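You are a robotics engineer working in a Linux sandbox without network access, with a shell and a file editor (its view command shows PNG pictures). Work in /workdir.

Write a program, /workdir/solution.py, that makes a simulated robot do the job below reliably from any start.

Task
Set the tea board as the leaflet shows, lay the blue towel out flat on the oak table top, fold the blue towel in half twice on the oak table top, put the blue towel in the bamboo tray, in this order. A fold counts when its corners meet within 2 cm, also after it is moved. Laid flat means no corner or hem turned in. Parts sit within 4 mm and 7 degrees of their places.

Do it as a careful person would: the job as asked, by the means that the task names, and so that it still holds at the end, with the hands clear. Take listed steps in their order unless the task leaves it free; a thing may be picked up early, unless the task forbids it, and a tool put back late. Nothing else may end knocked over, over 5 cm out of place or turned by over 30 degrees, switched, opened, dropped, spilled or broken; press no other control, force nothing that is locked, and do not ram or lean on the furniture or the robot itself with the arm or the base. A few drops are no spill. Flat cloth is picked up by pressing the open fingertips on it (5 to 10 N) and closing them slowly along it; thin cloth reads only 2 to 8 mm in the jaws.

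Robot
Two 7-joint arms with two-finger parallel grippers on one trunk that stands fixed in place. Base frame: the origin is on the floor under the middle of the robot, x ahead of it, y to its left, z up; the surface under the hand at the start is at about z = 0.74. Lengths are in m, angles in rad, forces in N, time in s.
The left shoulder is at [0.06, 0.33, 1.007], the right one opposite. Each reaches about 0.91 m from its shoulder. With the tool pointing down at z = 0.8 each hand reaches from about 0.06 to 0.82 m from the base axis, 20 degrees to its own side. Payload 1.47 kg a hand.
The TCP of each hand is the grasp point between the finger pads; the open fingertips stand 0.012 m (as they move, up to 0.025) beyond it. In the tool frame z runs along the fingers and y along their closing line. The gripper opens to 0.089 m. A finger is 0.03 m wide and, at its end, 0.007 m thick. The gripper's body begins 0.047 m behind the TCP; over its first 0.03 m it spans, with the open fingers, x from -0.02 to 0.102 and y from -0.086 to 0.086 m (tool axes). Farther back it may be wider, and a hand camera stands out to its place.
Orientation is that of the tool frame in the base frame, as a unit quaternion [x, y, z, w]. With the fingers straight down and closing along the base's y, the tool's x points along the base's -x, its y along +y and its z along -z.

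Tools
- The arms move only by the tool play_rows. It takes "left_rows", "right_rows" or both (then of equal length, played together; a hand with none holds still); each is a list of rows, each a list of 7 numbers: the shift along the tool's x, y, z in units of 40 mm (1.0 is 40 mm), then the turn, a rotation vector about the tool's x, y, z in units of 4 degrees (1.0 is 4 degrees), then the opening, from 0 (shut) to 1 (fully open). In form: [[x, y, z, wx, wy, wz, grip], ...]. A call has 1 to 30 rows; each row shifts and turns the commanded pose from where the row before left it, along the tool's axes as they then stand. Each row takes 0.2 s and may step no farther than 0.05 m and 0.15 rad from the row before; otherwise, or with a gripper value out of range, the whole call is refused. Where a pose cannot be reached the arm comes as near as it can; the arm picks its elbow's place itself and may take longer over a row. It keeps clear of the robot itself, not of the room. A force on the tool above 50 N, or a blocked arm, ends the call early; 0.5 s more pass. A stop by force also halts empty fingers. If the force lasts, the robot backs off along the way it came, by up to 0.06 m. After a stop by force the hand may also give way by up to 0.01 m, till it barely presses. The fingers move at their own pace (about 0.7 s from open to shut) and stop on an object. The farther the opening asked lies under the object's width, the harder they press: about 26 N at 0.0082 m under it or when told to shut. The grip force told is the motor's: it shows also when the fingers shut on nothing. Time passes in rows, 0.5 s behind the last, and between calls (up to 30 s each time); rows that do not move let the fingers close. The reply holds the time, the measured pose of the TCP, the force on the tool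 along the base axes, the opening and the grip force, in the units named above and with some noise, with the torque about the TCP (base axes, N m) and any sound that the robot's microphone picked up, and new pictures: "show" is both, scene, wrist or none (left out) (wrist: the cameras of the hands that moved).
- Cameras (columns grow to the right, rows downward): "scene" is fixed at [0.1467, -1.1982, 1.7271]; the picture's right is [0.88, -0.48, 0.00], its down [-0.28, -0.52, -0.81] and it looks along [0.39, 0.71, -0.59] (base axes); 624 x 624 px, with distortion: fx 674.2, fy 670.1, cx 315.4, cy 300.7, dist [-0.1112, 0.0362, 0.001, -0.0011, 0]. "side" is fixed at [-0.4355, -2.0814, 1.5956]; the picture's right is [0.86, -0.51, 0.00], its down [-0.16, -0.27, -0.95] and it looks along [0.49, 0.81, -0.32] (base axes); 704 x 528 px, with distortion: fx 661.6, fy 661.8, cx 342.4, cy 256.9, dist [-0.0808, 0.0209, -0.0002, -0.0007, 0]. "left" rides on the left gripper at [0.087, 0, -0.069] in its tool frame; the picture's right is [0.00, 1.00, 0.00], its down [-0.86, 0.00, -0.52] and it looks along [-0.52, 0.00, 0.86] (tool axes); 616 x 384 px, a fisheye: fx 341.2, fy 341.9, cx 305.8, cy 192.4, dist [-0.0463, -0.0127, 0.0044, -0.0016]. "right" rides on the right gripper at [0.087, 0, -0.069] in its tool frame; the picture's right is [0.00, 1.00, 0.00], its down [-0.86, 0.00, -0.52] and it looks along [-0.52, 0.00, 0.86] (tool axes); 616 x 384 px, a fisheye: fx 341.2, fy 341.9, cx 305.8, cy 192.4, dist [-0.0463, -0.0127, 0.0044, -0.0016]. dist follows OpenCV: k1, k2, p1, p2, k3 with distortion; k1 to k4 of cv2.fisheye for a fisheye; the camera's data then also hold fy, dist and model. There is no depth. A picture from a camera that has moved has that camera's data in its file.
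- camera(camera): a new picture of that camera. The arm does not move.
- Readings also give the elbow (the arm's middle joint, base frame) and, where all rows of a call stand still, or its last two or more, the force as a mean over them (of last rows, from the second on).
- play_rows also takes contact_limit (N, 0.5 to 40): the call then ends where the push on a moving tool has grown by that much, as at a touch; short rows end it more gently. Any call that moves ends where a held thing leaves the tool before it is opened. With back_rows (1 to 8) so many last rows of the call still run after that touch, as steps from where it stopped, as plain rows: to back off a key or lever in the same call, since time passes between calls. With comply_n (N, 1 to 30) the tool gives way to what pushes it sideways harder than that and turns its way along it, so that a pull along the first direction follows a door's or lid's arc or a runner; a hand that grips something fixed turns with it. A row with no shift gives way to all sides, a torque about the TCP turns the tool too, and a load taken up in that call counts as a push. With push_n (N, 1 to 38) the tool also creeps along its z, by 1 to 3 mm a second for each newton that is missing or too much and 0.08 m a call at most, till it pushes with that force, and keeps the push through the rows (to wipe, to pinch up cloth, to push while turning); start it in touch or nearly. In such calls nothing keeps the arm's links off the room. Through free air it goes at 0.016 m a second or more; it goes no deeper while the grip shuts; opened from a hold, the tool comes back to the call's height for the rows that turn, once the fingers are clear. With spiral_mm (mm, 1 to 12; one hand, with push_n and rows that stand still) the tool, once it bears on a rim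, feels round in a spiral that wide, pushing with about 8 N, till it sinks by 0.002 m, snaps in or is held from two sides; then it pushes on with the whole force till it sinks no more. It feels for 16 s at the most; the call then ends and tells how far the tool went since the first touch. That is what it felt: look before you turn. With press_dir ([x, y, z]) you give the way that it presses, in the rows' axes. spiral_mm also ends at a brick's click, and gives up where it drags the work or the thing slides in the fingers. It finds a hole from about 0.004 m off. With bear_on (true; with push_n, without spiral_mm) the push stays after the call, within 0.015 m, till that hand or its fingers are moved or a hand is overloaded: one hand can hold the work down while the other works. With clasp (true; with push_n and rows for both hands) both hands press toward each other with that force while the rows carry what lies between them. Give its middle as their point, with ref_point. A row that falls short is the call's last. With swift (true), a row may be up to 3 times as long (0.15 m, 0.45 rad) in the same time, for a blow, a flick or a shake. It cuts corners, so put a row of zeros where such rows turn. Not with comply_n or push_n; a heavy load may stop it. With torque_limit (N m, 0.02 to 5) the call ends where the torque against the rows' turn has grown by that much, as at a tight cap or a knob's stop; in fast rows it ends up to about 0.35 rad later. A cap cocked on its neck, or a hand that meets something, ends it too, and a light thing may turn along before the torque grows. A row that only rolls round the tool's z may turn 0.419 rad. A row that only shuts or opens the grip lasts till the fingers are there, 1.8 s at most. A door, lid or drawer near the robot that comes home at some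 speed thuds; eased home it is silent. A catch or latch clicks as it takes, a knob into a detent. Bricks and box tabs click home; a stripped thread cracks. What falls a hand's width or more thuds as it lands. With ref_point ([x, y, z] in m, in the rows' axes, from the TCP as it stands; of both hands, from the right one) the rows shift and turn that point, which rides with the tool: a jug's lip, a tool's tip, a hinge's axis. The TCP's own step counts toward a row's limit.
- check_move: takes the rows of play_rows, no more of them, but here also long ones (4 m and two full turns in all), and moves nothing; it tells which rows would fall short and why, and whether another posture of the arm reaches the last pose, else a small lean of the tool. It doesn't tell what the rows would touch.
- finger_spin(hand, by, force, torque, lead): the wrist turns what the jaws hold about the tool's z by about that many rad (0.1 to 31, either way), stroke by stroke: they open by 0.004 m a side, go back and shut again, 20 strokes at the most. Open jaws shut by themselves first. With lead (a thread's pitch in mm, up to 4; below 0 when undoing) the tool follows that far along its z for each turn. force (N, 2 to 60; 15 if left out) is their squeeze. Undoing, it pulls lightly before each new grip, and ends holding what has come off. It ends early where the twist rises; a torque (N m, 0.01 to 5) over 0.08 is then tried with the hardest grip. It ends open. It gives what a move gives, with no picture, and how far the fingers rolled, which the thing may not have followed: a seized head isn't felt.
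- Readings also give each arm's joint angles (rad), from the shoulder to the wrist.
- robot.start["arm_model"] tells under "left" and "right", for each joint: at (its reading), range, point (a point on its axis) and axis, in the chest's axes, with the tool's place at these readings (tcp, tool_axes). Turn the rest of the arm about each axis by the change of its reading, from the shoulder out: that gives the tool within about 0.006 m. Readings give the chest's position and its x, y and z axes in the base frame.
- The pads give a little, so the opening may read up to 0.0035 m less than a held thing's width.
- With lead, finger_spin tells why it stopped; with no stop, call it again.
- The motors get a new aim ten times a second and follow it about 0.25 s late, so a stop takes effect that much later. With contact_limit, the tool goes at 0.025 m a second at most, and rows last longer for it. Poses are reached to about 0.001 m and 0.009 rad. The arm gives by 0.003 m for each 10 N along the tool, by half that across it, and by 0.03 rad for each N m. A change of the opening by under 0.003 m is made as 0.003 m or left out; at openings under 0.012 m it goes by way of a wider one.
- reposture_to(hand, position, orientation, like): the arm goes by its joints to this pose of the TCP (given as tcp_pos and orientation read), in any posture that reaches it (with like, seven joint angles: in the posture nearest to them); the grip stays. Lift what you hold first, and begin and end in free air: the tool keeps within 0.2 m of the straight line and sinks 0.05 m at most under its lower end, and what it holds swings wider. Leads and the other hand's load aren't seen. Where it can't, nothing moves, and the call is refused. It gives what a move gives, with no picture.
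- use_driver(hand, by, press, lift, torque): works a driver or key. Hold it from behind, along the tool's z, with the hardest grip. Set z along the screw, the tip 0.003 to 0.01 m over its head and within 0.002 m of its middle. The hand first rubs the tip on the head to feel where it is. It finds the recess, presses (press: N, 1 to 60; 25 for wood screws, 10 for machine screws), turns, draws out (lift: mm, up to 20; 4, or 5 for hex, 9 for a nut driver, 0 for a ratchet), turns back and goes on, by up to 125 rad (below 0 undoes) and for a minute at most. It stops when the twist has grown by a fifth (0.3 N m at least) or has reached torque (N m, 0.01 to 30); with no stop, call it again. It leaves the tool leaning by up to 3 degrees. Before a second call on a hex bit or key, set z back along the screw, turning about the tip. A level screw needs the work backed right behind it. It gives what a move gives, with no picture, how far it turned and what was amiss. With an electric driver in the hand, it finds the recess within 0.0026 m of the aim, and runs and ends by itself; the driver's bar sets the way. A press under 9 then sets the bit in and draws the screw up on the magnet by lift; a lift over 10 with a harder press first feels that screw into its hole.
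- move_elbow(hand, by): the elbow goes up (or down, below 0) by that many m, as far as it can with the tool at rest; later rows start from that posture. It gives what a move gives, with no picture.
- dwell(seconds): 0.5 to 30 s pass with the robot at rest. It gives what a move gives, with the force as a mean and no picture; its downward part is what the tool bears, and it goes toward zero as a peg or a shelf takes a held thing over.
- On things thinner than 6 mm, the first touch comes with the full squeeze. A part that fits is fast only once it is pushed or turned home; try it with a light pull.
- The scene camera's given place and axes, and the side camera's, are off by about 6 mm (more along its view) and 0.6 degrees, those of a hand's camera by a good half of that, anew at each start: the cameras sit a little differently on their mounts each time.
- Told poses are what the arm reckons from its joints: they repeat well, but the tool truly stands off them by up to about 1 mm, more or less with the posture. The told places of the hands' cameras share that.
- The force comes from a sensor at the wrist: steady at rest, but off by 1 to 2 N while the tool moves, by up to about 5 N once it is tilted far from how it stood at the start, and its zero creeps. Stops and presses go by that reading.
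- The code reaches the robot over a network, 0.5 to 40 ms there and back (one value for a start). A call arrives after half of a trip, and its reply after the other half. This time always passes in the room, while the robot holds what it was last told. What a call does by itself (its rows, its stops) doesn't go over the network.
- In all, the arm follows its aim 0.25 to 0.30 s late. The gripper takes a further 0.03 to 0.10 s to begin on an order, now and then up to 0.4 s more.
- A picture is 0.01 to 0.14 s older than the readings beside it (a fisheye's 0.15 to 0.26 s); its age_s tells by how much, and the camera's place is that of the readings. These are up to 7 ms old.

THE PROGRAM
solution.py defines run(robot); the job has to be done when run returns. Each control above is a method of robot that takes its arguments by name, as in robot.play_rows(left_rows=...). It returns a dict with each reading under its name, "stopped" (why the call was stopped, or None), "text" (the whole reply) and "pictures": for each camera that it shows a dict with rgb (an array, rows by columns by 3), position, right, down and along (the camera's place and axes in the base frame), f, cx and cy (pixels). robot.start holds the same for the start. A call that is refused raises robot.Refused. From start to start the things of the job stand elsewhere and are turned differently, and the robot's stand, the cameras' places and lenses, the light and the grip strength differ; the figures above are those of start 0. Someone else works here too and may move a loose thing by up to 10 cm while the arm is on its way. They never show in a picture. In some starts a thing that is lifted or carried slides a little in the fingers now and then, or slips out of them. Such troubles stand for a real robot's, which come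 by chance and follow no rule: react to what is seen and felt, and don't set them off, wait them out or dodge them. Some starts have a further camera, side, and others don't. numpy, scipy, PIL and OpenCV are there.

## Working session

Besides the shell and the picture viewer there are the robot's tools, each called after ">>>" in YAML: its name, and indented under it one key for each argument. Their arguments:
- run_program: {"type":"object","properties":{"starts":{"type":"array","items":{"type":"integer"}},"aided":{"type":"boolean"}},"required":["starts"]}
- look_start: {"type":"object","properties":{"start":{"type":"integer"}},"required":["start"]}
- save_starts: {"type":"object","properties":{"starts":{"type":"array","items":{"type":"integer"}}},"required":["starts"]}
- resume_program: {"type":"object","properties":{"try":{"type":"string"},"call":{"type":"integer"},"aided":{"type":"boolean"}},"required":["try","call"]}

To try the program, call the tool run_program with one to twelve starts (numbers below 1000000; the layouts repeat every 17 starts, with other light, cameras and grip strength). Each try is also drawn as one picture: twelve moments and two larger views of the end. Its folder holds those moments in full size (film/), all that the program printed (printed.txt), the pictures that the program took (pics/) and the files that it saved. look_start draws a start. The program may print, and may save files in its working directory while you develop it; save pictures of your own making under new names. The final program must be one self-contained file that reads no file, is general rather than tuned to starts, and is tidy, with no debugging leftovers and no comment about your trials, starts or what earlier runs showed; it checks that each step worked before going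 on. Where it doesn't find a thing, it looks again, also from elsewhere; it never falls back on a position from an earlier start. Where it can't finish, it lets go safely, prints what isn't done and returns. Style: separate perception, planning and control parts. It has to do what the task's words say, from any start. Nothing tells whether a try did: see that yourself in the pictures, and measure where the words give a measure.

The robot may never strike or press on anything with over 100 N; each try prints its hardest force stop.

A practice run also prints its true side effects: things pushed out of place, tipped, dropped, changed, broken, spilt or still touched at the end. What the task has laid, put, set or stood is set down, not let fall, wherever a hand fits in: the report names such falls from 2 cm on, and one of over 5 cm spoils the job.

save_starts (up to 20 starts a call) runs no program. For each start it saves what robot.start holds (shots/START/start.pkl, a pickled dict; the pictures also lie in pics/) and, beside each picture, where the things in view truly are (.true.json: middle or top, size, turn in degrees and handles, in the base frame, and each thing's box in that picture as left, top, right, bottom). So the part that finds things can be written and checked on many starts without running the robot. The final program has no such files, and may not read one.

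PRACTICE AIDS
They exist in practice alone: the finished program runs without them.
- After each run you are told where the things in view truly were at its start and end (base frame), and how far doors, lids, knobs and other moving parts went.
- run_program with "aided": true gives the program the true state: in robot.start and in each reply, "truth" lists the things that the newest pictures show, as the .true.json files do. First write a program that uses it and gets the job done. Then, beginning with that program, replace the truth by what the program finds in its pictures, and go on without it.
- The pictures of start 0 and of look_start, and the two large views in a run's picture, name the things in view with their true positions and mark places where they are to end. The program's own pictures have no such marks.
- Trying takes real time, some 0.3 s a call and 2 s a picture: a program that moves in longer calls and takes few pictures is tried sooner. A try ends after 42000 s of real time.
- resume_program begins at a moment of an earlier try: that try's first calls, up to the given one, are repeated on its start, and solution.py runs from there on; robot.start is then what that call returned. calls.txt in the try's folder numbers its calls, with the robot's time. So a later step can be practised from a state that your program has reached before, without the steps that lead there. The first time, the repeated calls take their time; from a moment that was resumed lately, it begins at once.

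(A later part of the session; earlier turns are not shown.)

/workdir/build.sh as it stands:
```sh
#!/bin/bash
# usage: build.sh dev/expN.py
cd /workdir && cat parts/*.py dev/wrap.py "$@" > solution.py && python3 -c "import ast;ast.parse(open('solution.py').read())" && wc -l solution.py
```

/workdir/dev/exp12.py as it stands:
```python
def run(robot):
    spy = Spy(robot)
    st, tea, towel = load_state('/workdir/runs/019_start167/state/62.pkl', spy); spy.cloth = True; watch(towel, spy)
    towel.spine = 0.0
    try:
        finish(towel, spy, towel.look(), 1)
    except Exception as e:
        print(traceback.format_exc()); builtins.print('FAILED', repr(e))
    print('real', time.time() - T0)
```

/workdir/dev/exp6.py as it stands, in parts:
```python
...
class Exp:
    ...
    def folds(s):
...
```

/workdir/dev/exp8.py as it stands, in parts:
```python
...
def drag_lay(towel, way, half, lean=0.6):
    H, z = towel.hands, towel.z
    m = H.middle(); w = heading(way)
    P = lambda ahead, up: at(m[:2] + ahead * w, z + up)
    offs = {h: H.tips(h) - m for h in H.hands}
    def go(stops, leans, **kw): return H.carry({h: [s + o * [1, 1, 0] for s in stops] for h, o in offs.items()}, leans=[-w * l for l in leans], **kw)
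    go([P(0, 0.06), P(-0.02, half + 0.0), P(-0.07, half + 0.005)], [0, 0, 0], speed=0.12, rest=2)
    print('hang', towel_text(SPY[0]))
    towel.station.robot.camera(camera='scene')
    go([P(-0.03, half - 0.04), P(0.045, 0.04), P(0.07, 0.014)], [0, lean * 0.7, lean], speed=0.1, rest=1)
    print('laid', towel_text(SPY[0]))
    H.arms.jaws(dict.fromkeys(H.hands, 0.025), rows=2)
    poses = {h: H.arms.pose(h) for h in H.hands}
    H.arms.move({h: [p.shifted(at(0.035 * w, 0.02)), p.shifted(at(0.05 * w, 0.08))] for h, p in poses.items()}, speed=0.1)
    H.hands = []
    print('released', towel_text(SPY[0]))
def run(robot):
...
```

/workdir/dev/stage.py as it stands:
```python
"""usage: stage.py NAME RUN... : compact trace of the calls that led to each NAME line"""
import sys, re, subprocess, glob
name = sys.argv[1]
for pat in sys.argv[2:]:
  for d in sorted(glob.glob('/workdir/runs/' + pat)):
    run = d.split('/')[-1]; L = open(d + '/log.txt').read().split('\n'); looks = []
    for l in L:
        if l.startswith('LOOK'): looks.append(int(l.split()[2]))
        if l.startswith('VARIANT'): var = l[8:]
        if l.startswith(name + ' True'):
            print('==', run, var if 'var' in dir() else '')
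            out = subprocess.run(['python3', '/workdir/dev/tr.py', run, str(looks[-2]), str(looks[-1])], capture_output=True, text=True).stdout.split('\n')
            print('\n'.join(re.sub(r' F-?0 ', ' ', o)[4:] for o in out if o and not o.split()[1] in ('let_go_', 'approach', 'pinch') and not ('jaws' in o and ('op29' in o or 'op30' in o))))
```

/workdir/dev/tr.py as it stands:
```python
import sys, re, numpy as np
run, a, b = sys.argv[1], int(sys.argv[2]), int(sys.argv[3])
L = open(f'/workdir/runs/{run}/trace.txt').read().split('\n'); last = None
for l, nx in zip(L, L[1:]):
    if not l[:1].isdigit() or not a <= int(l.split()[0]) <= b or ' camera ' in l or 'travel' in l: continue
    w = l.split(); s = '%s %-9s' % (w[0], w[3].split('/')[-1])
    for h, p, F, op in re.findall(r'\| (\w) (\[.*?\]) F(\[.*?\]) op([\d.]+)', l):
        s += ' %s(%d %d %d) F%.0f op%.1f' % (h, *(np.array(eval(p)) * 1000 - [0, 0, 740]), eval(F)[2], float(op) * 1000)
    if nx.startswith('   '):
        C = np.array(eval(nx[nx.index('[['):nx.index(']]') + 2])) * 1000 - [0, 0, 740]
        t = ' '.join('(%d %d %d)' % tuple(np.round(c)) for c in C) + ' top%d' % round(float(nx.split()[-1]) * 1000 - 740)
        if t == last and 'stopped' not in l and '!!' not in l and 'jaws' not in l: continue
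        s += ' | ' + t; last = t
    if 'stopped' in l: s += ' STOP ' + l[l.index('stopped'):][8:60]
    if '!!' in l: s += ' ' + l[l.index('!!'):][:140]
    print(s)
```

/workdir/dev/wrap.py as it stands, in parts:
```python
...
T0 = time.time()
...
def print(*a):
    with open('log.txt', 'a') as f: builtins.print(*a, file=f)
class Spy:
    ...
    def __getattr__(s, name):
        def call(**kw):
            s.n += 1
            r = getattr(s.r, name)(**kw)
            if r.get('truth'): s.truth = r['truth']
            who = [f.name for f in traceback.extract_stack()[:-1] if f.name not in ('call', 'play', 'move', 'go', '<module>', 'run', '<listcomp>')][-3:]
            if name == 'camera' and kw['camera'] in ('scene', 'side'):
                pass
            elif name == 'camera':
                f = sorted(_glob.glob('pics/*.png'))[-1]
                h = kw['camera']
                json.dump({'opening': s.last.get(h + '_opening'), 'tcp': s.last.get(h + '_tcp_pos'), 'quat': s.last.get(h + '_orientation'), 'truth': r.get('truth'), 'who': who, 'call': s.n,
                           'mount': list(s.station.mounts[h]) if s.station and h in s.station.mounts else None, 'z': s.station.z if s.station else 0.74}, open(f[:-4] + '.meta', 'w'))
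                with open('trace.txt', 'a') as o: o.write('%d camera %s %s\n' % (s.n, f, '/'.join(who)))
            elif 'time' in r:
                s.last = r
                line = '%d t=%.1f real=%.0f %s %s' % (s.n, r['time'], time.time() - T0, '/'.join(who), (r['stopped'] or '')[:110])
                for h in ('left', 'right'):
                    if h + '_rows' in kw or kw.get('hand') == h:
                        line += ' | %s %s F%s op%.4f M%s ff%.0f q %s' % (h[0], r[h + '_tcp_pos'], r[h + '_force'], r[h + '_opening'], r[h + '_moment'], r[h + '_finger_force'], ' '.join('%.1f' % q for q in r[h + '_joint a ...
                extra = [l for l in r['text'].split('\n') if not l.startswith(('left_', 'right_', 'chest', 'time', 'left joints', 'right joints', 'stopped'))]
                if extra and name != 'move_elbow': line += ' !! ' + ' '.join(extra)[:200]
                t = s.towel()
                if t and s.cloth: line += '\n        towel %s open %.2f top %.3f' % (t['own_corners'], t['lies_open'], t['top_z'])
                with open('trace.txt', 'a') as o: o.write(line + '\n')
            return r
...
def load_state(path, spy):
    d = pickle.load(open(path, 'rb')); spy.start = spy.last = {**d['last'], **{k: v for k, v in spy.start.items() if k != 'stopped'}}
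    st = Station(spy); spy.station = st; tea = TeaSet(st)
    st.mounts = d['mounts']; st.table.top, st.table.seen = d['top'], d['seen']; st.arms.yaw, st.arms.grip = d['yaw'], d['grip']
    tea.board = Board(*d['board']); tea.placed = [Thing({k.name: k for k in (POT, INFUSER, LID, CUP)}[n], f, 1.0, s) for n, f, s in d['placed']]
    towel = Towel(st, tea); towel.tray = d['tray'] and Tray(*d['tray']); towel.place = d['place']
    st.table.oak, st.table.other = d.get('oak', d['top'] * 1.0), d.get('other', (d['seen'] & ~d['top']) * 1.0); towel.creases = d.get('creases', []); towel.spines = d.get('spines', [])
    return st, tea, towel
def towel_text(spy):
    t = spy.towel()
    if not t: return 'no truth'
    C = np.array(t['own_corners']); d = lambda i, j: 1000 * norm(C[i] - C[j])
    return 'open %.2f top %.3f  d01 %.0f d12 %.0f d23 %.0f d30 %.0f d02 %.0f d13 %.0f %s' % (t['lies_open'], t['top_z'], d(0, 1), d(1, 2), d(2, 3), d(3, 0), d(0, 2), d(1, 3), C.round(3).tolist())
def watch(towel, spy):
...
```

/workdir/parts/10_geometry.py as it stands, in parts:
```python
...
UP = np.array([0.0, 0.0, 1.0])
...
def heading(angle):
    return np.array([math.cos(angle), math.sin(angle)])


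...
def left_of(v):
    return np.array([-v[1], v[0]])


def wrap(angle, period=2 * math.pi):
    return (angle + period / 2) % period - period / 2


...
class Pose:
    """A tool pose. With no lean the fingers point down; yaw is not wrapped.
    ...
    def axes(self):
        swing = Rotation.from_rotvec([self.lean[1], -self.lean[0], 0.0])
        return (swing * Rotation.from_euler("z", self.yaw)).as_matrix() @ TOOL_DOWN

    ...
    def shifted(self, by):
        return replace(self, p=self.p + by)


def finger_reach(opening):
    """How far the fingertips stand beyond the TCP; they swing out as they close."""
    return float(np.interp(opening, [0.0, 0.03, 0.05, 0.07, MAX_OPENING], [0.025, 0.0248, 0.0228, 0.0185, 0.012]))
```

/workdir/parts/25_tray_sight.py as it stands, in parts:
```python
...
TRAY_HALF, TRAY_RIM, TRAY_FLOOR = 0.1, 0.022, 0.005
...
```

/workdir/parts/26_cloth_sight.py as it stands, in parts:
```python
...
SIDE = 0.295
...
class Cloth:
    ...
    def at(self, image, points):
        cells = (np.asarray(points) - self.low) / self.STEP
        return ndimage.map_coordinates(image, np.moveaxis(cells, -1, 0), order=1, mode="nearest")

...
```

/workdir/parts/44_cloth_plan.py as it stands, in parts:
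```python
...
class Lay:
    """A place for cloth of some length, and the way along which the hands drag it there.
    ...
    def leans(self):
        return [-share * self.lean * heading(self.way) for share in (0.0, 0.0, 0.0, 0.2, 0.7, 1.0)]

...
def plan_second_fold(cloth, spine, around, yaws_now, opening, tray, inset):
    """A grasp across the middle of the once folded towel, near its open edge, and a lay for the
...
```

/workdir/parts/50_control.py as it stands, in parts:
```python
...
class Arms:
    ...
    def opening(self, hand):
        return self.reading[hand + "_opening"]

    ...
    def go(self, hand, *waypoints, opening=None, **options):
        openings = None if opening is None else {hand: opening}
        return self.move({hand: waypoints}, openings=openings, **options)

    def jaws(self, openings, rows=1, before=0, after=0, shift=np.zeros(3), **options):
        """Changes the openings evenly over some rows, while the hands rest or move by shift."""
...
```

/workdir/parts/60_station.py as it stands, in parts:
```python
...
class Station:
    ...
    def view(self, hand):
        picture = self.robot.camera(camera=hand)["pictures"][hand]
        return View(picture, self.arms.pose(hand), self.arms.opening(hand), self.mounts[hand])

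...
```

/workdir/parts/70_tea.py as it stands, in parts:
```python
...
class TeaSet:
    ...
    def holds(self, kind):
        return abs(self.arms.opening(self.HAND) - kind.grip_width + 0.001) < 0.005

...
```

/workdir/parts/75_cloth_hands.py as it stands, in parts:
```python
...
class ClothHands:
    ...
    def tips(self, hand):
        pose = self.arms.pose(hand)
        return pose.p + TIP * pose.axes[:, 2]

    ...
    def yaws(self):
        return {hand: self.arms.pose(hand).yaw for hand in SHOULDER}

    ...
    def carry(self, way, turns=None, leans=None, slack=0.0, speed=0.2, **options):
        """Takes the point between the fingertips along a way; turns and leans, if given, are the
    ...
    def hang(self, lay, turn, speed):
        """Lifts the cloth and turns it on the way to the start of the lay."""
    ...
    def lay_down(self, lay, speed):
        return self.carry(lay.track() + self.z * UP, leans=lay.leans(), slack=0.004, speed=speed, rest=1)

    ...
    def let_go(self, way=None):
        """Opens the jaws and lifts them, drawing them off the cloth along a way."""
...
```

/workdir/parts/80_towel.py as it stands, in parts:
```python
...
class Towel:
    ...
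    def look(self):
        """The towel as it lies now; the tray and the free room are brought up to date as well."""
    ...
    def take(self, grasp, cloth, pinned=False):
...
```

```bash
cd /workdir; cat dev/mont.py dev/close.py; ls runs/021_start325/pics | tail -40 | tr '\n' ' '; grep camera runs/021_start325/trace.txt | tail -22
```

```text
import cv2,numpy as np,sys
def mont(paths,out,cols=3,w=616,h=384):
    ims=[]
    for p in paths:
        i=cv2.imread(p) if isinstance(p,str) else p
        s=min(w/i.shape[1],h/i.shape[0]); i=cv2.resize(i,None,fx=s,fy=s,interpolation=cv2.INTER_CUBIC if s>1 else cv2.INTER_AREA)
        c=np.zeros((h,w,3),np.uint8); c[:i.shape[0],:i.shape[1]]=i[:h,:w]
        if isinstance(p,str): cv2.putText(c,p.split('/')[-1][:-4],(4,14),0,0.5,(0,255,255),1)
        ims.append(c)
    while len(ims)%cols: ims.append(np.zeros_like(ims[0]))
    cv2.imwrite(out,np.vstack([np.hstack(ims[i:i+cols]) for i in range(0,len(ims),cols)]))
if __name__=='__main__':
    mont(sys.argv[4:],'/tmp/a.png',int(sys.argv[1]),int(sys.argv[2]),int(sys.argv[3]))
exec(open('/workdir/dev/lib.py').read())
ims = []
for s in sys.argv[3:]:
    for f, m in metas(f'{sys.argv[1]}_start{s}'):
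        if sys.argv[2] not in m['who'] or not m['truth']: continue
        t = true_things(m, 'blue towel')
        if not t or t[0]['lies_open'] < 0.9: continue
        v = load(f); C = np.array(t[0]['own_corners']); i = np.argmin(np.linalg.norm(C - m['tcp'], axis=1))
        ims.append(crop(v, C[i] + 0.02 * unit(C.mean(0) - C[i]), 0.06, [(C[i], (0, 0, 255))], 230, '%s %d c%d z%d' % (s, m['call'], i, round(C[i, 2] * 1000 - 740))))
mont(ims[:48], '/tmp/a.png', 8, 230, 230)
267_right.png 269_left.json 269_left.meta 269_left.png 280_right.json 280_right.meta 280_right.png 283_right.json 283_right.meta 283_right.png 284_left.json 284_left.meta 284_left.png 297_right.json 297_right.meta 297_right.png 302_right.json 302_right.meta 302_right.png 303_left.json 303_left.meta 303_left.png 315_right.json 315_right.meta 315_right.png 319_right.json 319_right.meta 319_right.png 320_left.json 320_left.meta 320_left.png 332_right.json 332_right.meta 332_right.png 335_right.json 335_right.meta 335_right.png 336_left.json 336_left.meta 336_left.png 178 camera pics/213_right.png look/view_of/view
187 camera pics/223_right.png look/view_of/view
190 camera pics/226_right.png still_there/<genexpr>/view
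191 camera pics/227_left.png still_there/<genexpr>/view
201 camera pics/239_right.png look/view_of/view
203 camera pics/241_left.png still_there/<genexpr>/view
213 camera pics/252_right.png look/view_of/view
215 camera pics/254_left.png still_there/<genexpr>/view
226 camera pics/267_right.png look/view_of/view
228 camera pics/269_left.png still_there/<genexpr>/view
238 camera pics/280_right.png look/view_of/view
241 camera pics/283_right.png still_there/<genexpr>/view
242 camera pics/284_left.png still_there/<genexpr>/view
254 camera pics/297_right.png look/view_of/view
258 camera pics/302_right.png still_there/<genexpr>/view
259 camera pics/303_left.png still_there/<genexpr>/view
270 camera pics/315_right.png look/view_of/view
274 camera pics/319_right.png still_there/<genexpr>/view
275 camera pics/320_left.png still_there/<genexpr>/view
286 camera pics/332_right.png look/view_of/view
289 camera pics/335_right.png still_there/<genexpr>/view
290 camera pics/336_left.png still_there/<genexpr>/view
```

```bash
cd /workdir; python3 dev/mont.py 2 924 576 runs/021_start325/pics/241_left.png runs/021_start325/pics/254_left.png runs/020_start167/pics/259_left.png runs/020_start167/pics/247_left.png
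```

```text
(no output)
```

View /tmp/a.png

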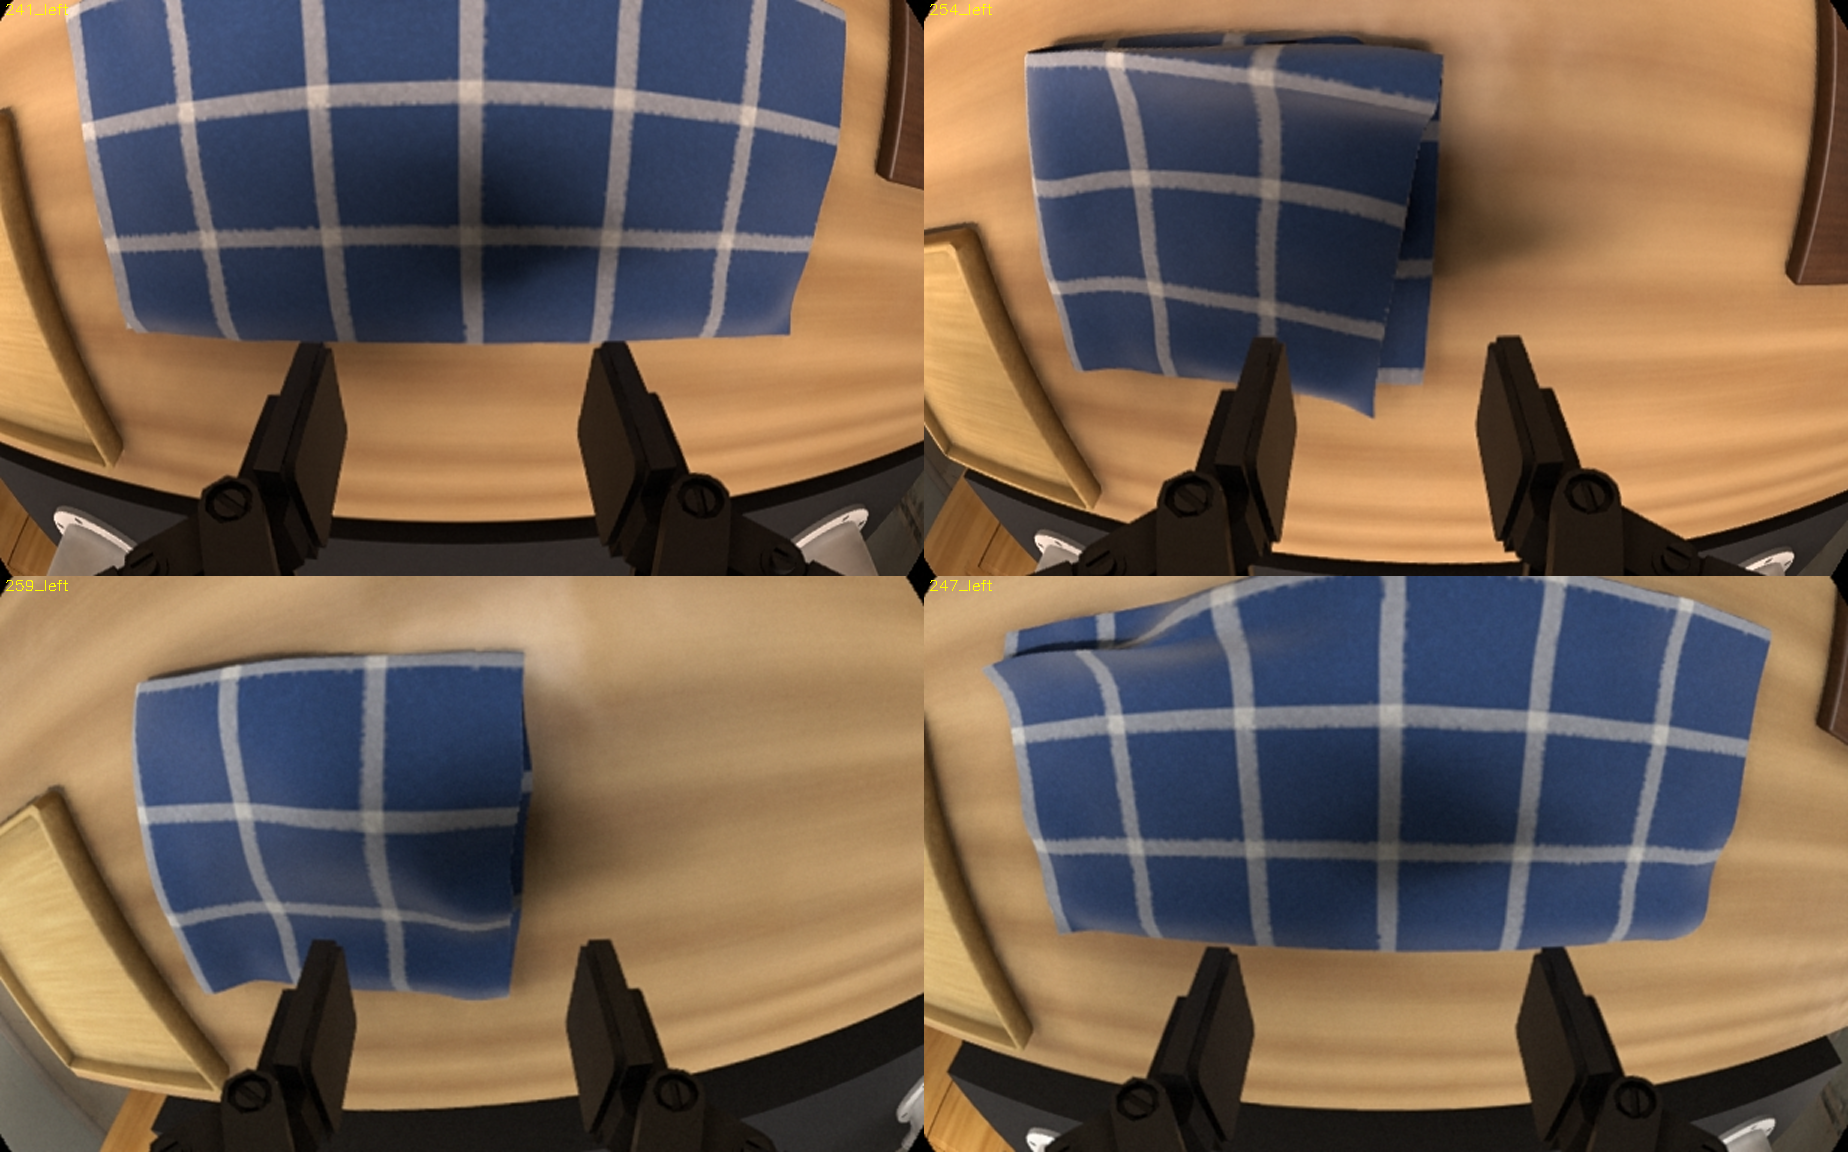

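```bash
cd /workdir; ls runs | tr '\n' ' ' | sed 's/[0-9]*_start//g' | wc -w; for r in 017 018 019; do ls -d runs/${r}_*; grep -h -E "^(FOLD|STOW|VARIANT)" runs/${r}_*/log.txt | cut -c1-110; done; python3 dev/stage.py FOLD2 '019*' '021*' | grep -v -E "^t_go|^rry .* 3[0-9]\)" | cut -c1-150
```

```text
99
runs/017_start167
runs/018_start167
runs/019_start167
FOLD1 True misfit 10.7 open 0.49 top 0.763  d01 296 d12 7 d23 296 d30 11 d02 302 d13 290 [[0.373, 0.197, 0.741
FOLD2 True misfit 28.0 open 0.27 top 0.779  d01 5 d12 25 d23 15 d30 34 d02 20 d13 39 [[0.338, 0.047, 0.744], [
STOWED False misfit 27.7 open 0.27 top 0.779  d01 5 d12 25 d23 15 d30 34 d02 20 d13 39 [[0.338, 0.047, 0.744],
== 019_start167 
ouch_down l(438 44 48) op60.5 | (373 197 1) (373 -99 1) (369 -105 1) (369 191 9) top23
aws      l(440 44 26) F7 op3.2 | (376 176 1) (375 -82 2) (373 -79 2) (374 164 9) top35
arry     l(399 -18 168) op3.2 | (342 -27 7) (346 -30 7) (328 -26 26) (335 -6 25) top173
arry     l(401 190 35) op3.2 | (338 47 4) (341 43 6) (326 61 1) (324 78 1) top38
et_go    l(400 225 105) op30.0 | (338 47 4) (341 43 6) (326 63 1) (324 78 1) top39
== 021_start210 [0.06, 0.07, 0.045] 0.045 E2
touch_down l(404 51 46) op69.7 | (373 -96 2) (376 -100 13) (349 192 1) (377 196 1) top26
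jaws      l(406 50 26) F7 op8.2 | (363 -65 2) (365 -68 13) (336 153 1) (364 164 1) top32
carry     l(398 -13 169) op3.1 | (358 -33 29) (362 -42 30) (339 4 31) (366 -10 1) top174
carry     l(399 194 34) op3.1 | (352 68 9) (356 66 19) (333 79 2) (368 63 1) top54
let_go    l(398 229 104) op30.3 | (353 68 9) (355 67 19) (333 79 2) (368 63 1) top47
== 021_start248 [0.06, 0.06, 0.045] 0.045 E1
touch_down l(407 21 48) op60.5 | (372 171 1) (371 -125 2) (370 -132 3) (370 161 1) top27
jaws      l(409 19 26) F6 op3.2 | (364 147 3) (363 -101 7) (351 -90 8) (363 127 1) top34
carry     l(399 -19 169) op3.2 | (356 -24 13) (362 -35 12) (345 -45 34) (359 -13 32) top176
carry     l(399 191 34) op3.2 | (357 49 3) (359 44 8) (343 65 11) (351 81 7) top39
let_go    l(399 225 105) op30.0 | (357 49 3) (359 44 8) (342 64 11) (351 81 6) top37
== 021_start267 [0.06, 0.06, 0.035] 0.045 E2
touch_down l(414 72 48) F1 op59.5 | (371 -76 2) (371 -71 5) (369 220 5) (372 217 3) top26
touch_down l(415 74 24) F1 op59.5 | (371 -76 2) (371 -71 5) (370 220 5) (372 217 3) top26
jaws      l(416 74 26) F7 op3.2 | (368 -59 2) (366 -41 6) (361 189 5) (364 185 4) top32
carry     l(399 -14 169) op3.2 | (349 -16 1) (353 -34 30) (342 -3 29) (355 -5 32) top173
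carry     l(400 195 35) F2 op3.2 | (352 36 1) (346 70 9) (342 77 1) (353 71 1) top38
== 021_start267 [0.06, 0.07, 0.045] 0.035 E2
touch_down l(402 78 46) op70.5 | (372 226 5) (376 222 4) (378 -71 3) (371 -68 1) top24
jaws      l(404 77 26) F6 op10.7 | (358 193 4) (363 193 4) (372 -53 5) (358 -36 1) top26
carry     l(399 -14 169) op10.0 | (367 -20 25) (362 184 9) (374 -57 5) (351 -25 22) top167
carry     l(400 194 34) F2 op10.0 | (356 68 3) (375 208 2) (379 -50 5) (344 62 1) top45
let_go    l(399 229 104) F2 op30.0 | (356 68 3) (374 208 2) (379 -50 5) (344 62 1) top46
== 021_start288 [0.06, 0.07, 0.045] 0.035 E2
touch_down l(448 16 46) op69.6 | (422 -138 3) (420 -130 5) (416 163 1) (427 145 3) top26
jaws      l(451 15 27) F6 op3.1 | (413 -119 1) (402 -90 4) (400 124 1) (421 118 3) top32
carry     l(448 -69 168) op3.1 | (406 -49 1) (407 -79 32) (393 -54 38) (419 -52 38) top173
carry     l(451 139 34) F1 op3.1 | (407 4 1) (408 15 15) (387 32 5) (416 19 1) top48
== 021_start309 [0.06, 0.06, 0.045] 0.045 E1
touch_down l(481 228 48) F-1 op60.2 | (505 383 1) (406 107 3) (404 95 2) (484 374 12) top17
jaws      l(484 226 26) F7 op5.8 | (484 360 1) (410 136 3) (406 124 3) (464 346 12) top35
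carry     l(338 335 169) F-1 op3.5 | (289 356 19) (302 335 29) (291 322 27) (291 367 39) top172
carry     l(341 124 35) F-1 op3.5 | (285 262 1) (304 248 2) (291 243 1) (288 243 16) top36
let_go    l(341 89 105) F-1 op29.4 | (285 262 1) (304 248 2) (291 244 2) (287 245 16) top26
== 021_start325 [0.06, 0.06, 0.035] 0.035 E2
touch_down l(352 10 48) op59.5 | (321 162 4) (322 -133 3) (321 -140 7) (319 156 3) top8
jaws      l(354 10 27) F7 op3.7 | (311 137 4) (311 -112 1) (298 -97 4) (310 123 4) top32
carry     l(387 -73 168) F-1 op3.7 | (351 -67 9) (357 -83 10) (346 -108 32) (354 -54 28) top173
carry     l(390 134 34) op3.7 | (353 -8 1) (354 -10 8) (337 11 11) (344 19 3) top37
let_go    l(389 169 104) op29.6 | (353 -8 1) (353 -10 7) (336 10 10) (344 18 2) top30
== 021_start353 [0.06, 0.07, 0.045] 0.045 E2
touch_down l(505 1 46) op70.4 | (460 149 6) (471 143 7) (468 -148 5) (460 -147 1) top23
jaws      l(507 0 26) F8 op7.5 | (446 113 2) (459 111 7) (442 -110 8) (434 -80 1) top35
carry     l(488 -67 168) op3.7 | (423 -65 35) (447 -68 29) (405 -73 43) (415 -106 49) top178
carry     l(489 139 34) F-1 op3.1 | (417 36 1) (445 16 1) (409 19 5) (414 30 7) top45
== 021_start357 [0.06, 0.07, 0.045] 0.045 spine2
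touch_down l(506 -23 46) op69.6 | (464 -181 3) (460 -168 6) (467 125 1) (453 110 2) top26
jaws      l(508 -25 26) F9 op3.2 | (461 -163 1) (461 -137 5) (458 92 2) (450 86 2) top32
carry     l(488 -118 167) op3.2 | (439 -105 1) (442 -133 29) (435 -102 28) (434 -111 28) top171
carry     l(491 90 34) F1 op3.2 | (447 -31 1) (439 -35 14) (437 -29 2) (439 -34 2) top40
== 021_start399 [0.06, 0.06, 0.035] 0.045 E2
touch_down l(414 -48 49) F1 op59.7 | (373 100 1) (385 -193 8) (370 -197 4) (370 99 1) top18
jaws      l(414 -49 26) F8 op3.4 | (370 68 1) (376 -164 8) (360 -164 4) (367 67 1) top33
carry     l(388 -118 168) op3.4 | (348 -125 25) (353 -131 29) (344 -136 26) (344 -115 27) top173
carry     l(391 89 34) op3.4 | (341 -36 5) (354 -38 13) (341 -40 12) (340 -32 4) top38
let_go    l(390 125 104) F-1 op29.6 | (341 -36 5) (354 -39 13) (341 -40 11) (340 -32 3) top25
== 021_start399 [0.06, 0.07, 0.045] 0.045 E2
touch_down l(414 -45 47) op69.5 | (377 104 1) (390 -176 5) (371 -194 5) (373 101 2) top23
touch_down l(414 -45 22) op69.5 | (377 104 1) (390 -176 5) (371 -194 5) (373 101 1) top23
jaws      l(416 -46 26) F7 op7.6 | (365 75 1) (383 -156 8) (367 -162 7) (367 69 5) top33
carry     l(388 -117 169) op3.0 | (337 -121 17) (358 -132 24) (332 -127 32) (342 -109 26) top173
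carry     l(389 90 34) op3.0 | (340 -48 2) (357 -42 14) (332 -37 5) (326 -20 6) top37
```

```bash
cd /workdir
cat > dev/exp14.py <<'EOF'
def snap(st, hand, tag):
    st.view(hand); print('   SNAP', tag, sorted(_glob.glob('pics/*.png'))[-1], st.arms.opening(hand), towel_text(st.robot))
def scoop_pose(place, inward, yaw, lean, opening):
    pose = Pose(place, yaw, heading(inward) * lean)
    c = at(heading(inward) * math.cos(lean), math.sin(lean))
    return pose.shifted(opening / 2 * c - finger_reach(opening) * pose.axes[:, 2])
def trial(towel, spy, cloth, opening=0.034, inset=0.07, end_lean=0.0, end_height=0.012, lean=0.6):
    st, H, A, z = towel.station, towel.hands, towel.arms, towel.z
    grasp, lay = plan_second_fold(cloth, 0.0, towel.around, H.yaws(), opening, towel.tray, inset)
    (hand, hold), = grasp.holds.items()
    lay.held, lay.lean = 0.013, end_lean
    print('take', towel.take(grasp, cloth)); snap(st, hand, 'pinched')
    H.hang(lay, grasp.turn, 0.11); snap(st, hand, 'hung')
    track = lay.track(); track[-1, 2] = end_height
    H.carry(track + z * UP, leans=lay.leans(), speed=0.11, rest=1); snap(st, hand, 'laid')
    base, yaw = H.tips(hand), A.pose(hand).yaw
    A.jaws({hand: 0.04}, rows=2, after=1); snap(st, hand, 'opened')
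    A.go(hand, A.pose(hand).shifted(0.06 * UP), speed=0.1, rest=3); snap(st, hand, 'released')
    inward, out = lay.way + math.pi, heading(lay.way)
    mid = base[:2] + left_of(out) * 0.0
    low = z + 0.007 * math.sin(lean) + 0.0015
    w = 0.04
    P = lambda ahead, up, o=w: scoop_pose(at(mid + ahead * out, low + up), inward, yaw, lean, o)
    A.go(hand, P(0.03, 0.04), P(0.03, 0.012), speed=0.1); snap(st, hand, 'over')
    A.go(hand, P(0.03, 0.0), P(0.004, 0.0), speed=0.025, contact_limit=8); snap(st, hand, 'under')
    A.jaws({hand: 0.0}, rows=6, after=2, shift=P(0.004, 0.0, 0.004).p - P(0.004, 0.0).p); snap(st, hand, 'shut')
    H.hands = [hand]
    tray = towel.tray
    way = min(tray.yaw + np.arange(-2, 6) * math.pi / 2, key=lambda a: abs(a - lay.way))
    lay2 = Lay(tray.middle, way, SIDE / 2, 0.45, floor=TRAY_FLOOR + 0.003, held=0.012)
    print('hang', H.hang(lay2, wrap(way - lay.way), 0.11)); snap(st, hand, 'hung2')
    print('lay', H.lay_down(lay2, 0.11)); snap(st, hand, 'laid2')
    H.let_go(way); snap(st, hand, 'done')
def run(robot):
    spy = Spy(robot)
    st, tea, towel = load_state('/workdir/runs/019_start167/state/62.pkl', spy); spy.cloth = True; watch(towel, spy)
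    try:
        trial(towel, spy, towel.look())
    except Exception as e:
        print(traceback.format_exc()); builtins.print('FAILED', repr(e))
    print('real', time.time() - T0)
EOF
./build.sh dev/exp14.py; cat dev/mock.py | head -70
```

```text
2184 solution.py
"""Kinematic stand-in for the robot with a drawn table; catches Python errors. usage: mock.py START [state]"""
import sys, os, pickle, json, shutil, numpy as np, cv2
from scipy.spatial.transform import Rotation
S = int(sys.argv[1]); d = f'/tmp/mock_start{S}'; shutil.rmtree(d, ignore_errors=True); os.makedirs(d + '/pics'); os.chdir(d)
G = {}; exec(compile(open('/workdir/solution.py').read(), 'solution.py', 'exec'), G)
sys.path.insert(0, '/workdir/dev')
import glob
truth = []
for f in glob.glob(f'/workdir/shots/{S}/pics/*.true.json'):
    for t in json.load(open(f))['things']:
        if not any(o['name'] == t['name'] and o.get('centre') == t.get('centre') for o in truth): truth.append(t)
tw = [t for t in truth if t['name'] == 'blue towel'][0]; cx, cy, _ = [t for t in truth if t['name'] == 'oak table top'][0]['top']
SHAPES = [[(0, .18), (-.1, -.05), (0, -.18), (.03, 0)], [(0, .18), (-.1, -.05), (0, -.18), (.1, -.05)], [(-.146, .146), (-.146, -.146), (.146, -.146), (.146, .146)]]
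class R:
    class Refused(Exception): pass
    def __init__(s):
        s.start = pickle.load(open(f'/workdir/shots/{S}/start.pkl', 'rb')); s.start['truth'] = truth; s.r = dict(s.start); s.n = 0; s.stage = -1; s.shut = False; s.next()
        s.r['stopped'] = None; s.r['text'] = ''
    def next(s):
        s.stage += 1; m = np.array([cx - .15, cy + .09])
        sq = np.array(SHAPES[2])
        if s.stage == 0: s.poly = m + np.array([(0, .12), (-.08, 0.04), (-.06, -.03), (0, -.08), (.06, -.03), (.08, .04)]); C = [m, m, m, s.poly[0]]
        elif s.stage == 1: s.poly = m + np.array([(0.0, .18), (-.1, -.08), (0, -.18), (.1, -.08)]) @ np.array([[.8, -.6], [.6, .8]]); C = [m, s.poly[2], m, s.poly[0]]
        elif s.stage == 2: s.poly = m + sq * [0.7, 1]; C = [s.poly[0], s.poly[1], m, m]
        elif s.stage == 3: s.poly = m + sq; C = s.poly
        elif s.stage == 4: s.poly = m + sq * [.5, 1] + [.02, 0]; C = m + sq[[0, 1, 1, 0]]
        else: s.poly = m + sq * .5 + [0, .04]; C = m + sq[[0] * 4]
        tw['own_corners'] = [[*p, 0.741] for p in np.array(C).tolist()]; tw['lies_open'] = 1.0 if s.stage == 3 else 0.5
    def play_rows(s, left_rows=None, right_rows=None, **k):
        s.r = dict(s.r)
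        assert not (left_rows and right_rows) or len(left_rows) == len(right_rows)
        was = s.shut
        for h, rows in (('left', left_rows), ('right', right_rows)):
            if not rows: continue
            assert 1 <= len(rows) <= 30
            p = np.array(s.r[h + '_tcp_pos']); M = Rotation.from_quat(s.r[h + '_orientation'])
            for r in rows:
                assert np.linalg.norm(r[:3]) * .04 <= .0501 and np.radians(np.linalg.norm(r[3:6]) * 4) <= .1501 and 0 <= r[6] <= 1, r
                p = p + M.apply(np.array(r[:3]) * .04); M = M * Rotation.from_rotvec(np.radians(np.array(r[3:6]) * 4))
                assert p[2] > 0.755, p
            s.r[h + '_tcp_pos'] = np.round(p, 4).tolist(); s.r[h + '_orientation'] = M.as_quat().tolist(); s.r[h + '_opening'] = max(0.002, rows[-1][6] * .089); s.r[h + '_elbow'] = (G['SHOULDER'][h] + [0, 0, .3]).tolist()
            s.shut = rows[-1][6] == 0 and (s.shut or 'push_n' in k)
            st = G['arm_stretch'](h, G['Pose'].from_axes(p, M.as_matrix(), 0))
            if st > 0.64: print('STRETCH', h, p, st)
        if was and not s.shut: s.next()
        s.r['time'] += 0.5 + 0.2 * len(left_rows or right_rows)
        return s.r
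    def reposture_to(s, hand, position, orientation, like=None):
        s.r = dict(s.r); s.r[hand + '_tcp_pos'] = position; s.r[hand + '_orientation'] = orientation; return s.r
    def move_elbow(s, **k): return s.r
    def dwell(s, **k): return s.r
    def check_move(s, **k): return {'text': 'every row is in reach'}
    def camera(s, camera):
        pic = dict(s.start['pictures'][camera]); pic['rgb'] = np.full((384, 616, 3), (180, 140, 90), np.uint8)
        v = G['View'](pic, G['Pose'].from_axes(s.r[camera + '_tcp_pos'], Rotation.from_quat(s.r[camera + '_orientation']).as_matrix(), 0), 0.089, np.zeros(6))
        pts = np.vstack([np.linspace(a, b, 20) for a, b in zip(s.poly, np.roll(s.poly, -1, 0))])
        cv2.fillPoly(pic['rgb'], [np.round(v.project(G['at'](pts, .742))).astype(np.int32)], (50, 75, 130))
        s.n += 1; cv2.imwrite('pics/%03d_%s.png' % (s.n, camera), pic['rgb'][..., ::-1])
        return {'pictures': {camera: pic}, 'truth': truth}
def mock_tea(tea):
    b = [t for t in truth if t['name'] == 'tea board'][0]
    tea.board = B = G['Board'](G['at'](b['centre'][:2], 0.74), np.radians(b['yaw']))
    tea.placed = [G['Thing'](G['POT'], B.point(G['POT_SEAT']), 1, B.yaw + np.pi / 2)] + [G['Thing'](G['CUP'], B.point(c)) for c in G['CUP_SEATS']]
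    M = G['MAP_GRID']; tea.station.table.top = (abs(M[..., 0] - cx) < .32) & (abs(M[..., 1] - cy) < .505)
    T = tea.station.table; T.add = lambda *a: None; T.top &= ~((M[..., 0] > cx + .12) & (M[..., 1] < cy)); T.seen[:] = True; T.oak, T.other = T.top * 1.0, ~T.top * 1.0
G['MOCK_TEA'] = mock_tea
G['find_tray'] = lambda *a: G['Tray'](np.array([cx - .185, cy + .35]), 0.0, 1.0)
G['fit_tray'] = lambda *a: G['Tray'](np.array([cx - .185, cy + .35]), 0.0, 1.0)
G['run'](R()); print(''.join(l[:170].split('open 0.')[0].split('open 1.')[0].rstrip() + '\n' for l in open('log.txt') if len(sys.argv) < 3 or l.startswith(('Trace', '  File', 'FOLD', 'STOW')) or 'Error' in l or (' hang' in l and 'lay' in l)))
```

>>> resume_program:
  try: "019_start167"
  call: 200
  aided: true

```text
start 167: the program ran to its end; ended at 399 s after 30 calls; force stops 0; side effects: none; picture: runs/022_start167/film.png
truly, at the start (base frame, m): tea board middle [0.543, -0.286, 0.748], turned -97.0 degrees; clay teapot middle [0.347, -0.382, 0.772], turned -90.0 degrees; tea infuser middle [0.476, -0.091, 0.759], turned 125.0 degrees; teapot lid middle [0.388, -0.274, 0.756], turned -62.0 degrees; tea cup middle [0.343, -0.135, 0.76], turned 107.0 degrees; tea cup middle [0.357, -0.026, 0.76], turned 153.0 degrees; tea cup middle [0.3, -0.286, 0.76], turned -10.0 degrees; tea cup middle [0.381, -0.467, 0.76], turned 6.0 degrees; blue towel middle [0.49, 0.079, 0.757], its own corners [[0.514, 0.137, 0.749], [0.532, 0.014, 0.741], [0.373, 0.009, 0.741], [0.468, 0.205, 0.741]], 31% lying open; oak table top top [0.565, 0.01, 0.74], turned -90.0 degrees; cloth tray top [0.38, 0.36, 0.745], turned -90.0 degrees; bamboo tray middle [0.38, 0.36, 0.751], turned -90.0 degrees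; tea set leaflet middle [0.762, -0.204, 0.873], turned -88.0 degrees
truly, at the end (base frame, m): tea board middle [0.543, -0.286, 0.748], turned -97.0 degrees; clay teapot middle [0.551, -0.219, 0.784], turned -97.0 degrees; tea infuser middle [0.552, -0.219, 0.799], turned 125.0 degrees; teapot lid middle [0.552, -0.219, 0.827], turned -62.0 degrees; tea cup middle [0.505, -0.304, 0.772], turned 107.0 degrees; tea cup middle [0.498, -0.371, 0.772], turned 153.0 degrees; tea cup middle [0.568, -0.377, 0.772], turned -17.0 degrees; tea cup middle [0.577, -0.312, 0.772], turned 6.0 degrees; blue towel middle [0.398, 0.336, 0.755], its own corners [[0.474, 0.257, 0.741], [0.469, 0.21, 0.765], [0.283, 0.326, 0.746], [0.294, 0.328, 0.746]], 37% lying open; oak table top top [0.565, 0.01, 0.74], turned -90.0 degrees; cloth tray top [0.38, 0.362, 0.745], turned -90.0 degrees; bamboo tray middle [0.38, 0.362, 0.751], turned -90.0 degrees
```

```bash
cd /workdir; cut -c1-260 runs/022_start167/log.txt; python3 dev/tr.py 022_start167 0 40 | cut -c1-170; python3 dev/mont.py 3 616 384 $(grep SNAP runs/022_start167/log.txt | awk '{print "runs/022_start167/"$3}')
```

```text
LOOK call 2 t 359 real 2579 area 0.50 whole 1 open 0 flat 0 sides [302 155 291 136] gaps [6 5 6 1] rag 5 | open 0.49 top 0.763  d01 296 d12 7 d23 296 d30 11 d02 302 d13 290 [[0.373, 0.197, 0.741], [0.373, -0.099, 0.741], [0.369, -0.105, 0.741], [0.369, 0.191, 
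    still_there True 
    pinch True 
  TAKE True turn -0.03 merit 0.029 {'left': ([0.432, 0.045], 92, 3.17, 0.002)}
take True
   SNAP pinched pics/248_left.png 0.002 open 0.46 top 0.766  d01 286 d12 7 d23 264 d30 18 d02 280 d13 270 [[0.373, 0.19, 0.741], [0.373, -0.096, 0.742], [0.369, -0.09, 0.741], [0.368, 0.174, 0.748]]
    hang True lay [0.4  0.13] way 90 merit -0.017 open 0.19 top 0.912  d01 170 d12 128 d23 22 d30 157 d02 177 d13 129 [[0.448, 0.106, 0.741], [0.447, -0.064, 0.745], [0.328, -0.022, 0.766], [0.336, -0.001, 0.765]]
   SNAP hung pics/251_left.png 0.002 open 0.19 top 0.912  d01 170 d12 128 d23 23 d30 157 d02 178 d13 129 [[0.448, 0.106, 0.741], [0.447, -0.064, 0.745], [0.328, -0.023, 0.766], [0.336, -0.001, 0.765]]
   SNAP laid pics/253_left.png 0.002 open 0.33 top 0.785  d01 129 d12 183 d23 16 d30 128 d02 143 d13 168 [[0.451, 0.111, 0.741], [0.472, -0.016, 0.745], [0.313, 0.074, 0.741], [0.329, 0.073, 0.741]]
   SNAP opened pics/255_left.png 0.04 open 0.33 top 0.784  d01 129 d12 185 d23 18 d30 129 d02 146 d13 169 [[0.451, 0.111, 0.741], [0.472, -0.016, 0.745], [0.31, 0.073, 0.741], [0.328, 0.073, 0.741]]
   SNAP released pics/257_left.png 0.04 open 0.34 top 0.784  d01 130 d12 185 d23 18 d30 129 d02 146 d13 170 [[0.451, 0.111, 0.741], [0.472, -0.017, 0.745], [0.31, 0.073, 0.741], [0.328, 0.073, 0.741]]
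   SNAP over pics/259_left.png 0.04 open 0.34 top 0.784  d01 130 d12 185 d23 18 d30 129 d02 146 d13 170 [[0.451, 0.111, 0.741], [0.472, -0.017, 0.745], [0.31, 0.073, 0.741], [0.328, 0.073, 0.741]]
   SNAP under pics/261_left.png 0.04 open 0.34 top 0.784  d01 130 d12 185 d23 18 d30 129 d02 146 d13 170 [[0.451, 0.111, 0.741], [0.472, -0.017, 0.745], [0.31, 0.073, 0.741], [0.328, 0.073, 0.741]]
   SNAP shut pics/263_left.png 0.0025 open 0.33 top 0.789  d01 124 d12 185 d23 16 d30 129 d02 142 d13 170 [[0.451, 0.112, 0.741], [0.472, -0.01, 0.744], [0.312, 0.082, 0.741], [0.327, 0.078, 0.741]]
    hang True lay [0.38 0.36] way 90 merit 0.000 open 0.14 top 0.932  d01 83 d12 186 d23 17 d30 155 d02 171 d13 175 [[0.463, 0.176, 0.741], [0.442, 0.096, 0.742], [0.302, 0.21, 0.788], [0.318, 0.212, 0.783]]
hang True
   SNAP hung2 pics/265_left.png 0.0025 open 0.14 top 0.932  d01 83 d12 187 d23 17 d30 155 d02 171 d13 175 [[0.463, 0.176, 0.741], [0.442, 0.096, 0.742], [0.302, 0.211, 0.788], [0.318, 0.213, 0.783]]
    lay_down True open 0.36 top 0.792  d01 53 d12 220 d23 12 d30 192 d02 202 d13 211 [[0.474, 0.257, 0.741], [0.47, 0.209, 0.764], [0.283, 0.323, 0.746], [0.295, 0.326, 0.746]]
lay True
   SNAP laid2 pics/268_left.png 0.0025 open 0.36 top 0.792  d01 53 d12 220 d23 12 d30 192 d02 202 d13 211 [[0.474, 0.257, 0.741], [0.47, 0.209, 0.764], [0.283, 0.323, 0.746], [0.295, 0.326, 0.746]]
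   SNAP done pics/271_left.png 0.0305 open 0.37 top 0.791  d01 53 d12 220 d23 11 d30 194 d02 203 d13 212 [[0.474, 0.257, 0.741], [0.469, 0.21, 0.765], [0.283, 0.326, 0.746], [0.294, 0.328, 0.746]]
real 3274.431890487671
5 touch_down l(431 45 52) F0 op34.5 | (373 197 1) (373 -99 1) (369 -105 1) (369 191 9) top23
7 pinch     l(433 44 26) F8 op34.5 | (373 196 1) (373 -99 1) (369 -105 1) (369 191 9) top23
8 jaws      l(434 44 26) F6 op2.0 | (373 190 1) (373 -96 2) (369 -90 1) (368 174 8) top26
10 carry     l(399 -18 182) F1 op2.0 | (448 106 1) (447 -64 5) (328 -22 26) (336 -1 25) top172
12 carry     l(399 190 37) F2 op2.0 | (451 111 1) (472 -16 5) (313 74 1) (329 73 1) top45
14 jaws      l(399 190 37) F-0 op40.0 | (451 111 1) (472 -16 5) (310 73 1) (328 73 1) top44
16 trial     l(399 191 97) F0 op40.0 | (451 111 1) (472 -17 5) (310 73 1) (328 73 1) top44
22 jaws      l(400 207 28) F1 op2.5 | (451 112 1) (472 -10 4) (312 82 1) (327 78 1) top49
24 carry     l(380 210 196) F-0 op2.5 | (463 176 1) (442 96 2) (302 210 48) (318 212 43) top192
26 carry     l(381 433 45) F0 op2.5 | (474 257 1) (470 209 24) (283 323 6) (295 326 6) top52
28 jaws      l(380 433 45) F0 op30.5 | (474 257 1) (470 208 24) (283 323 6) (295 326 6) top51
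29 let_go    l(379 468 115) F-0 op30.5 | (474 257 1) (469 210 25) (283 326 6) (294 328 6) top51
```

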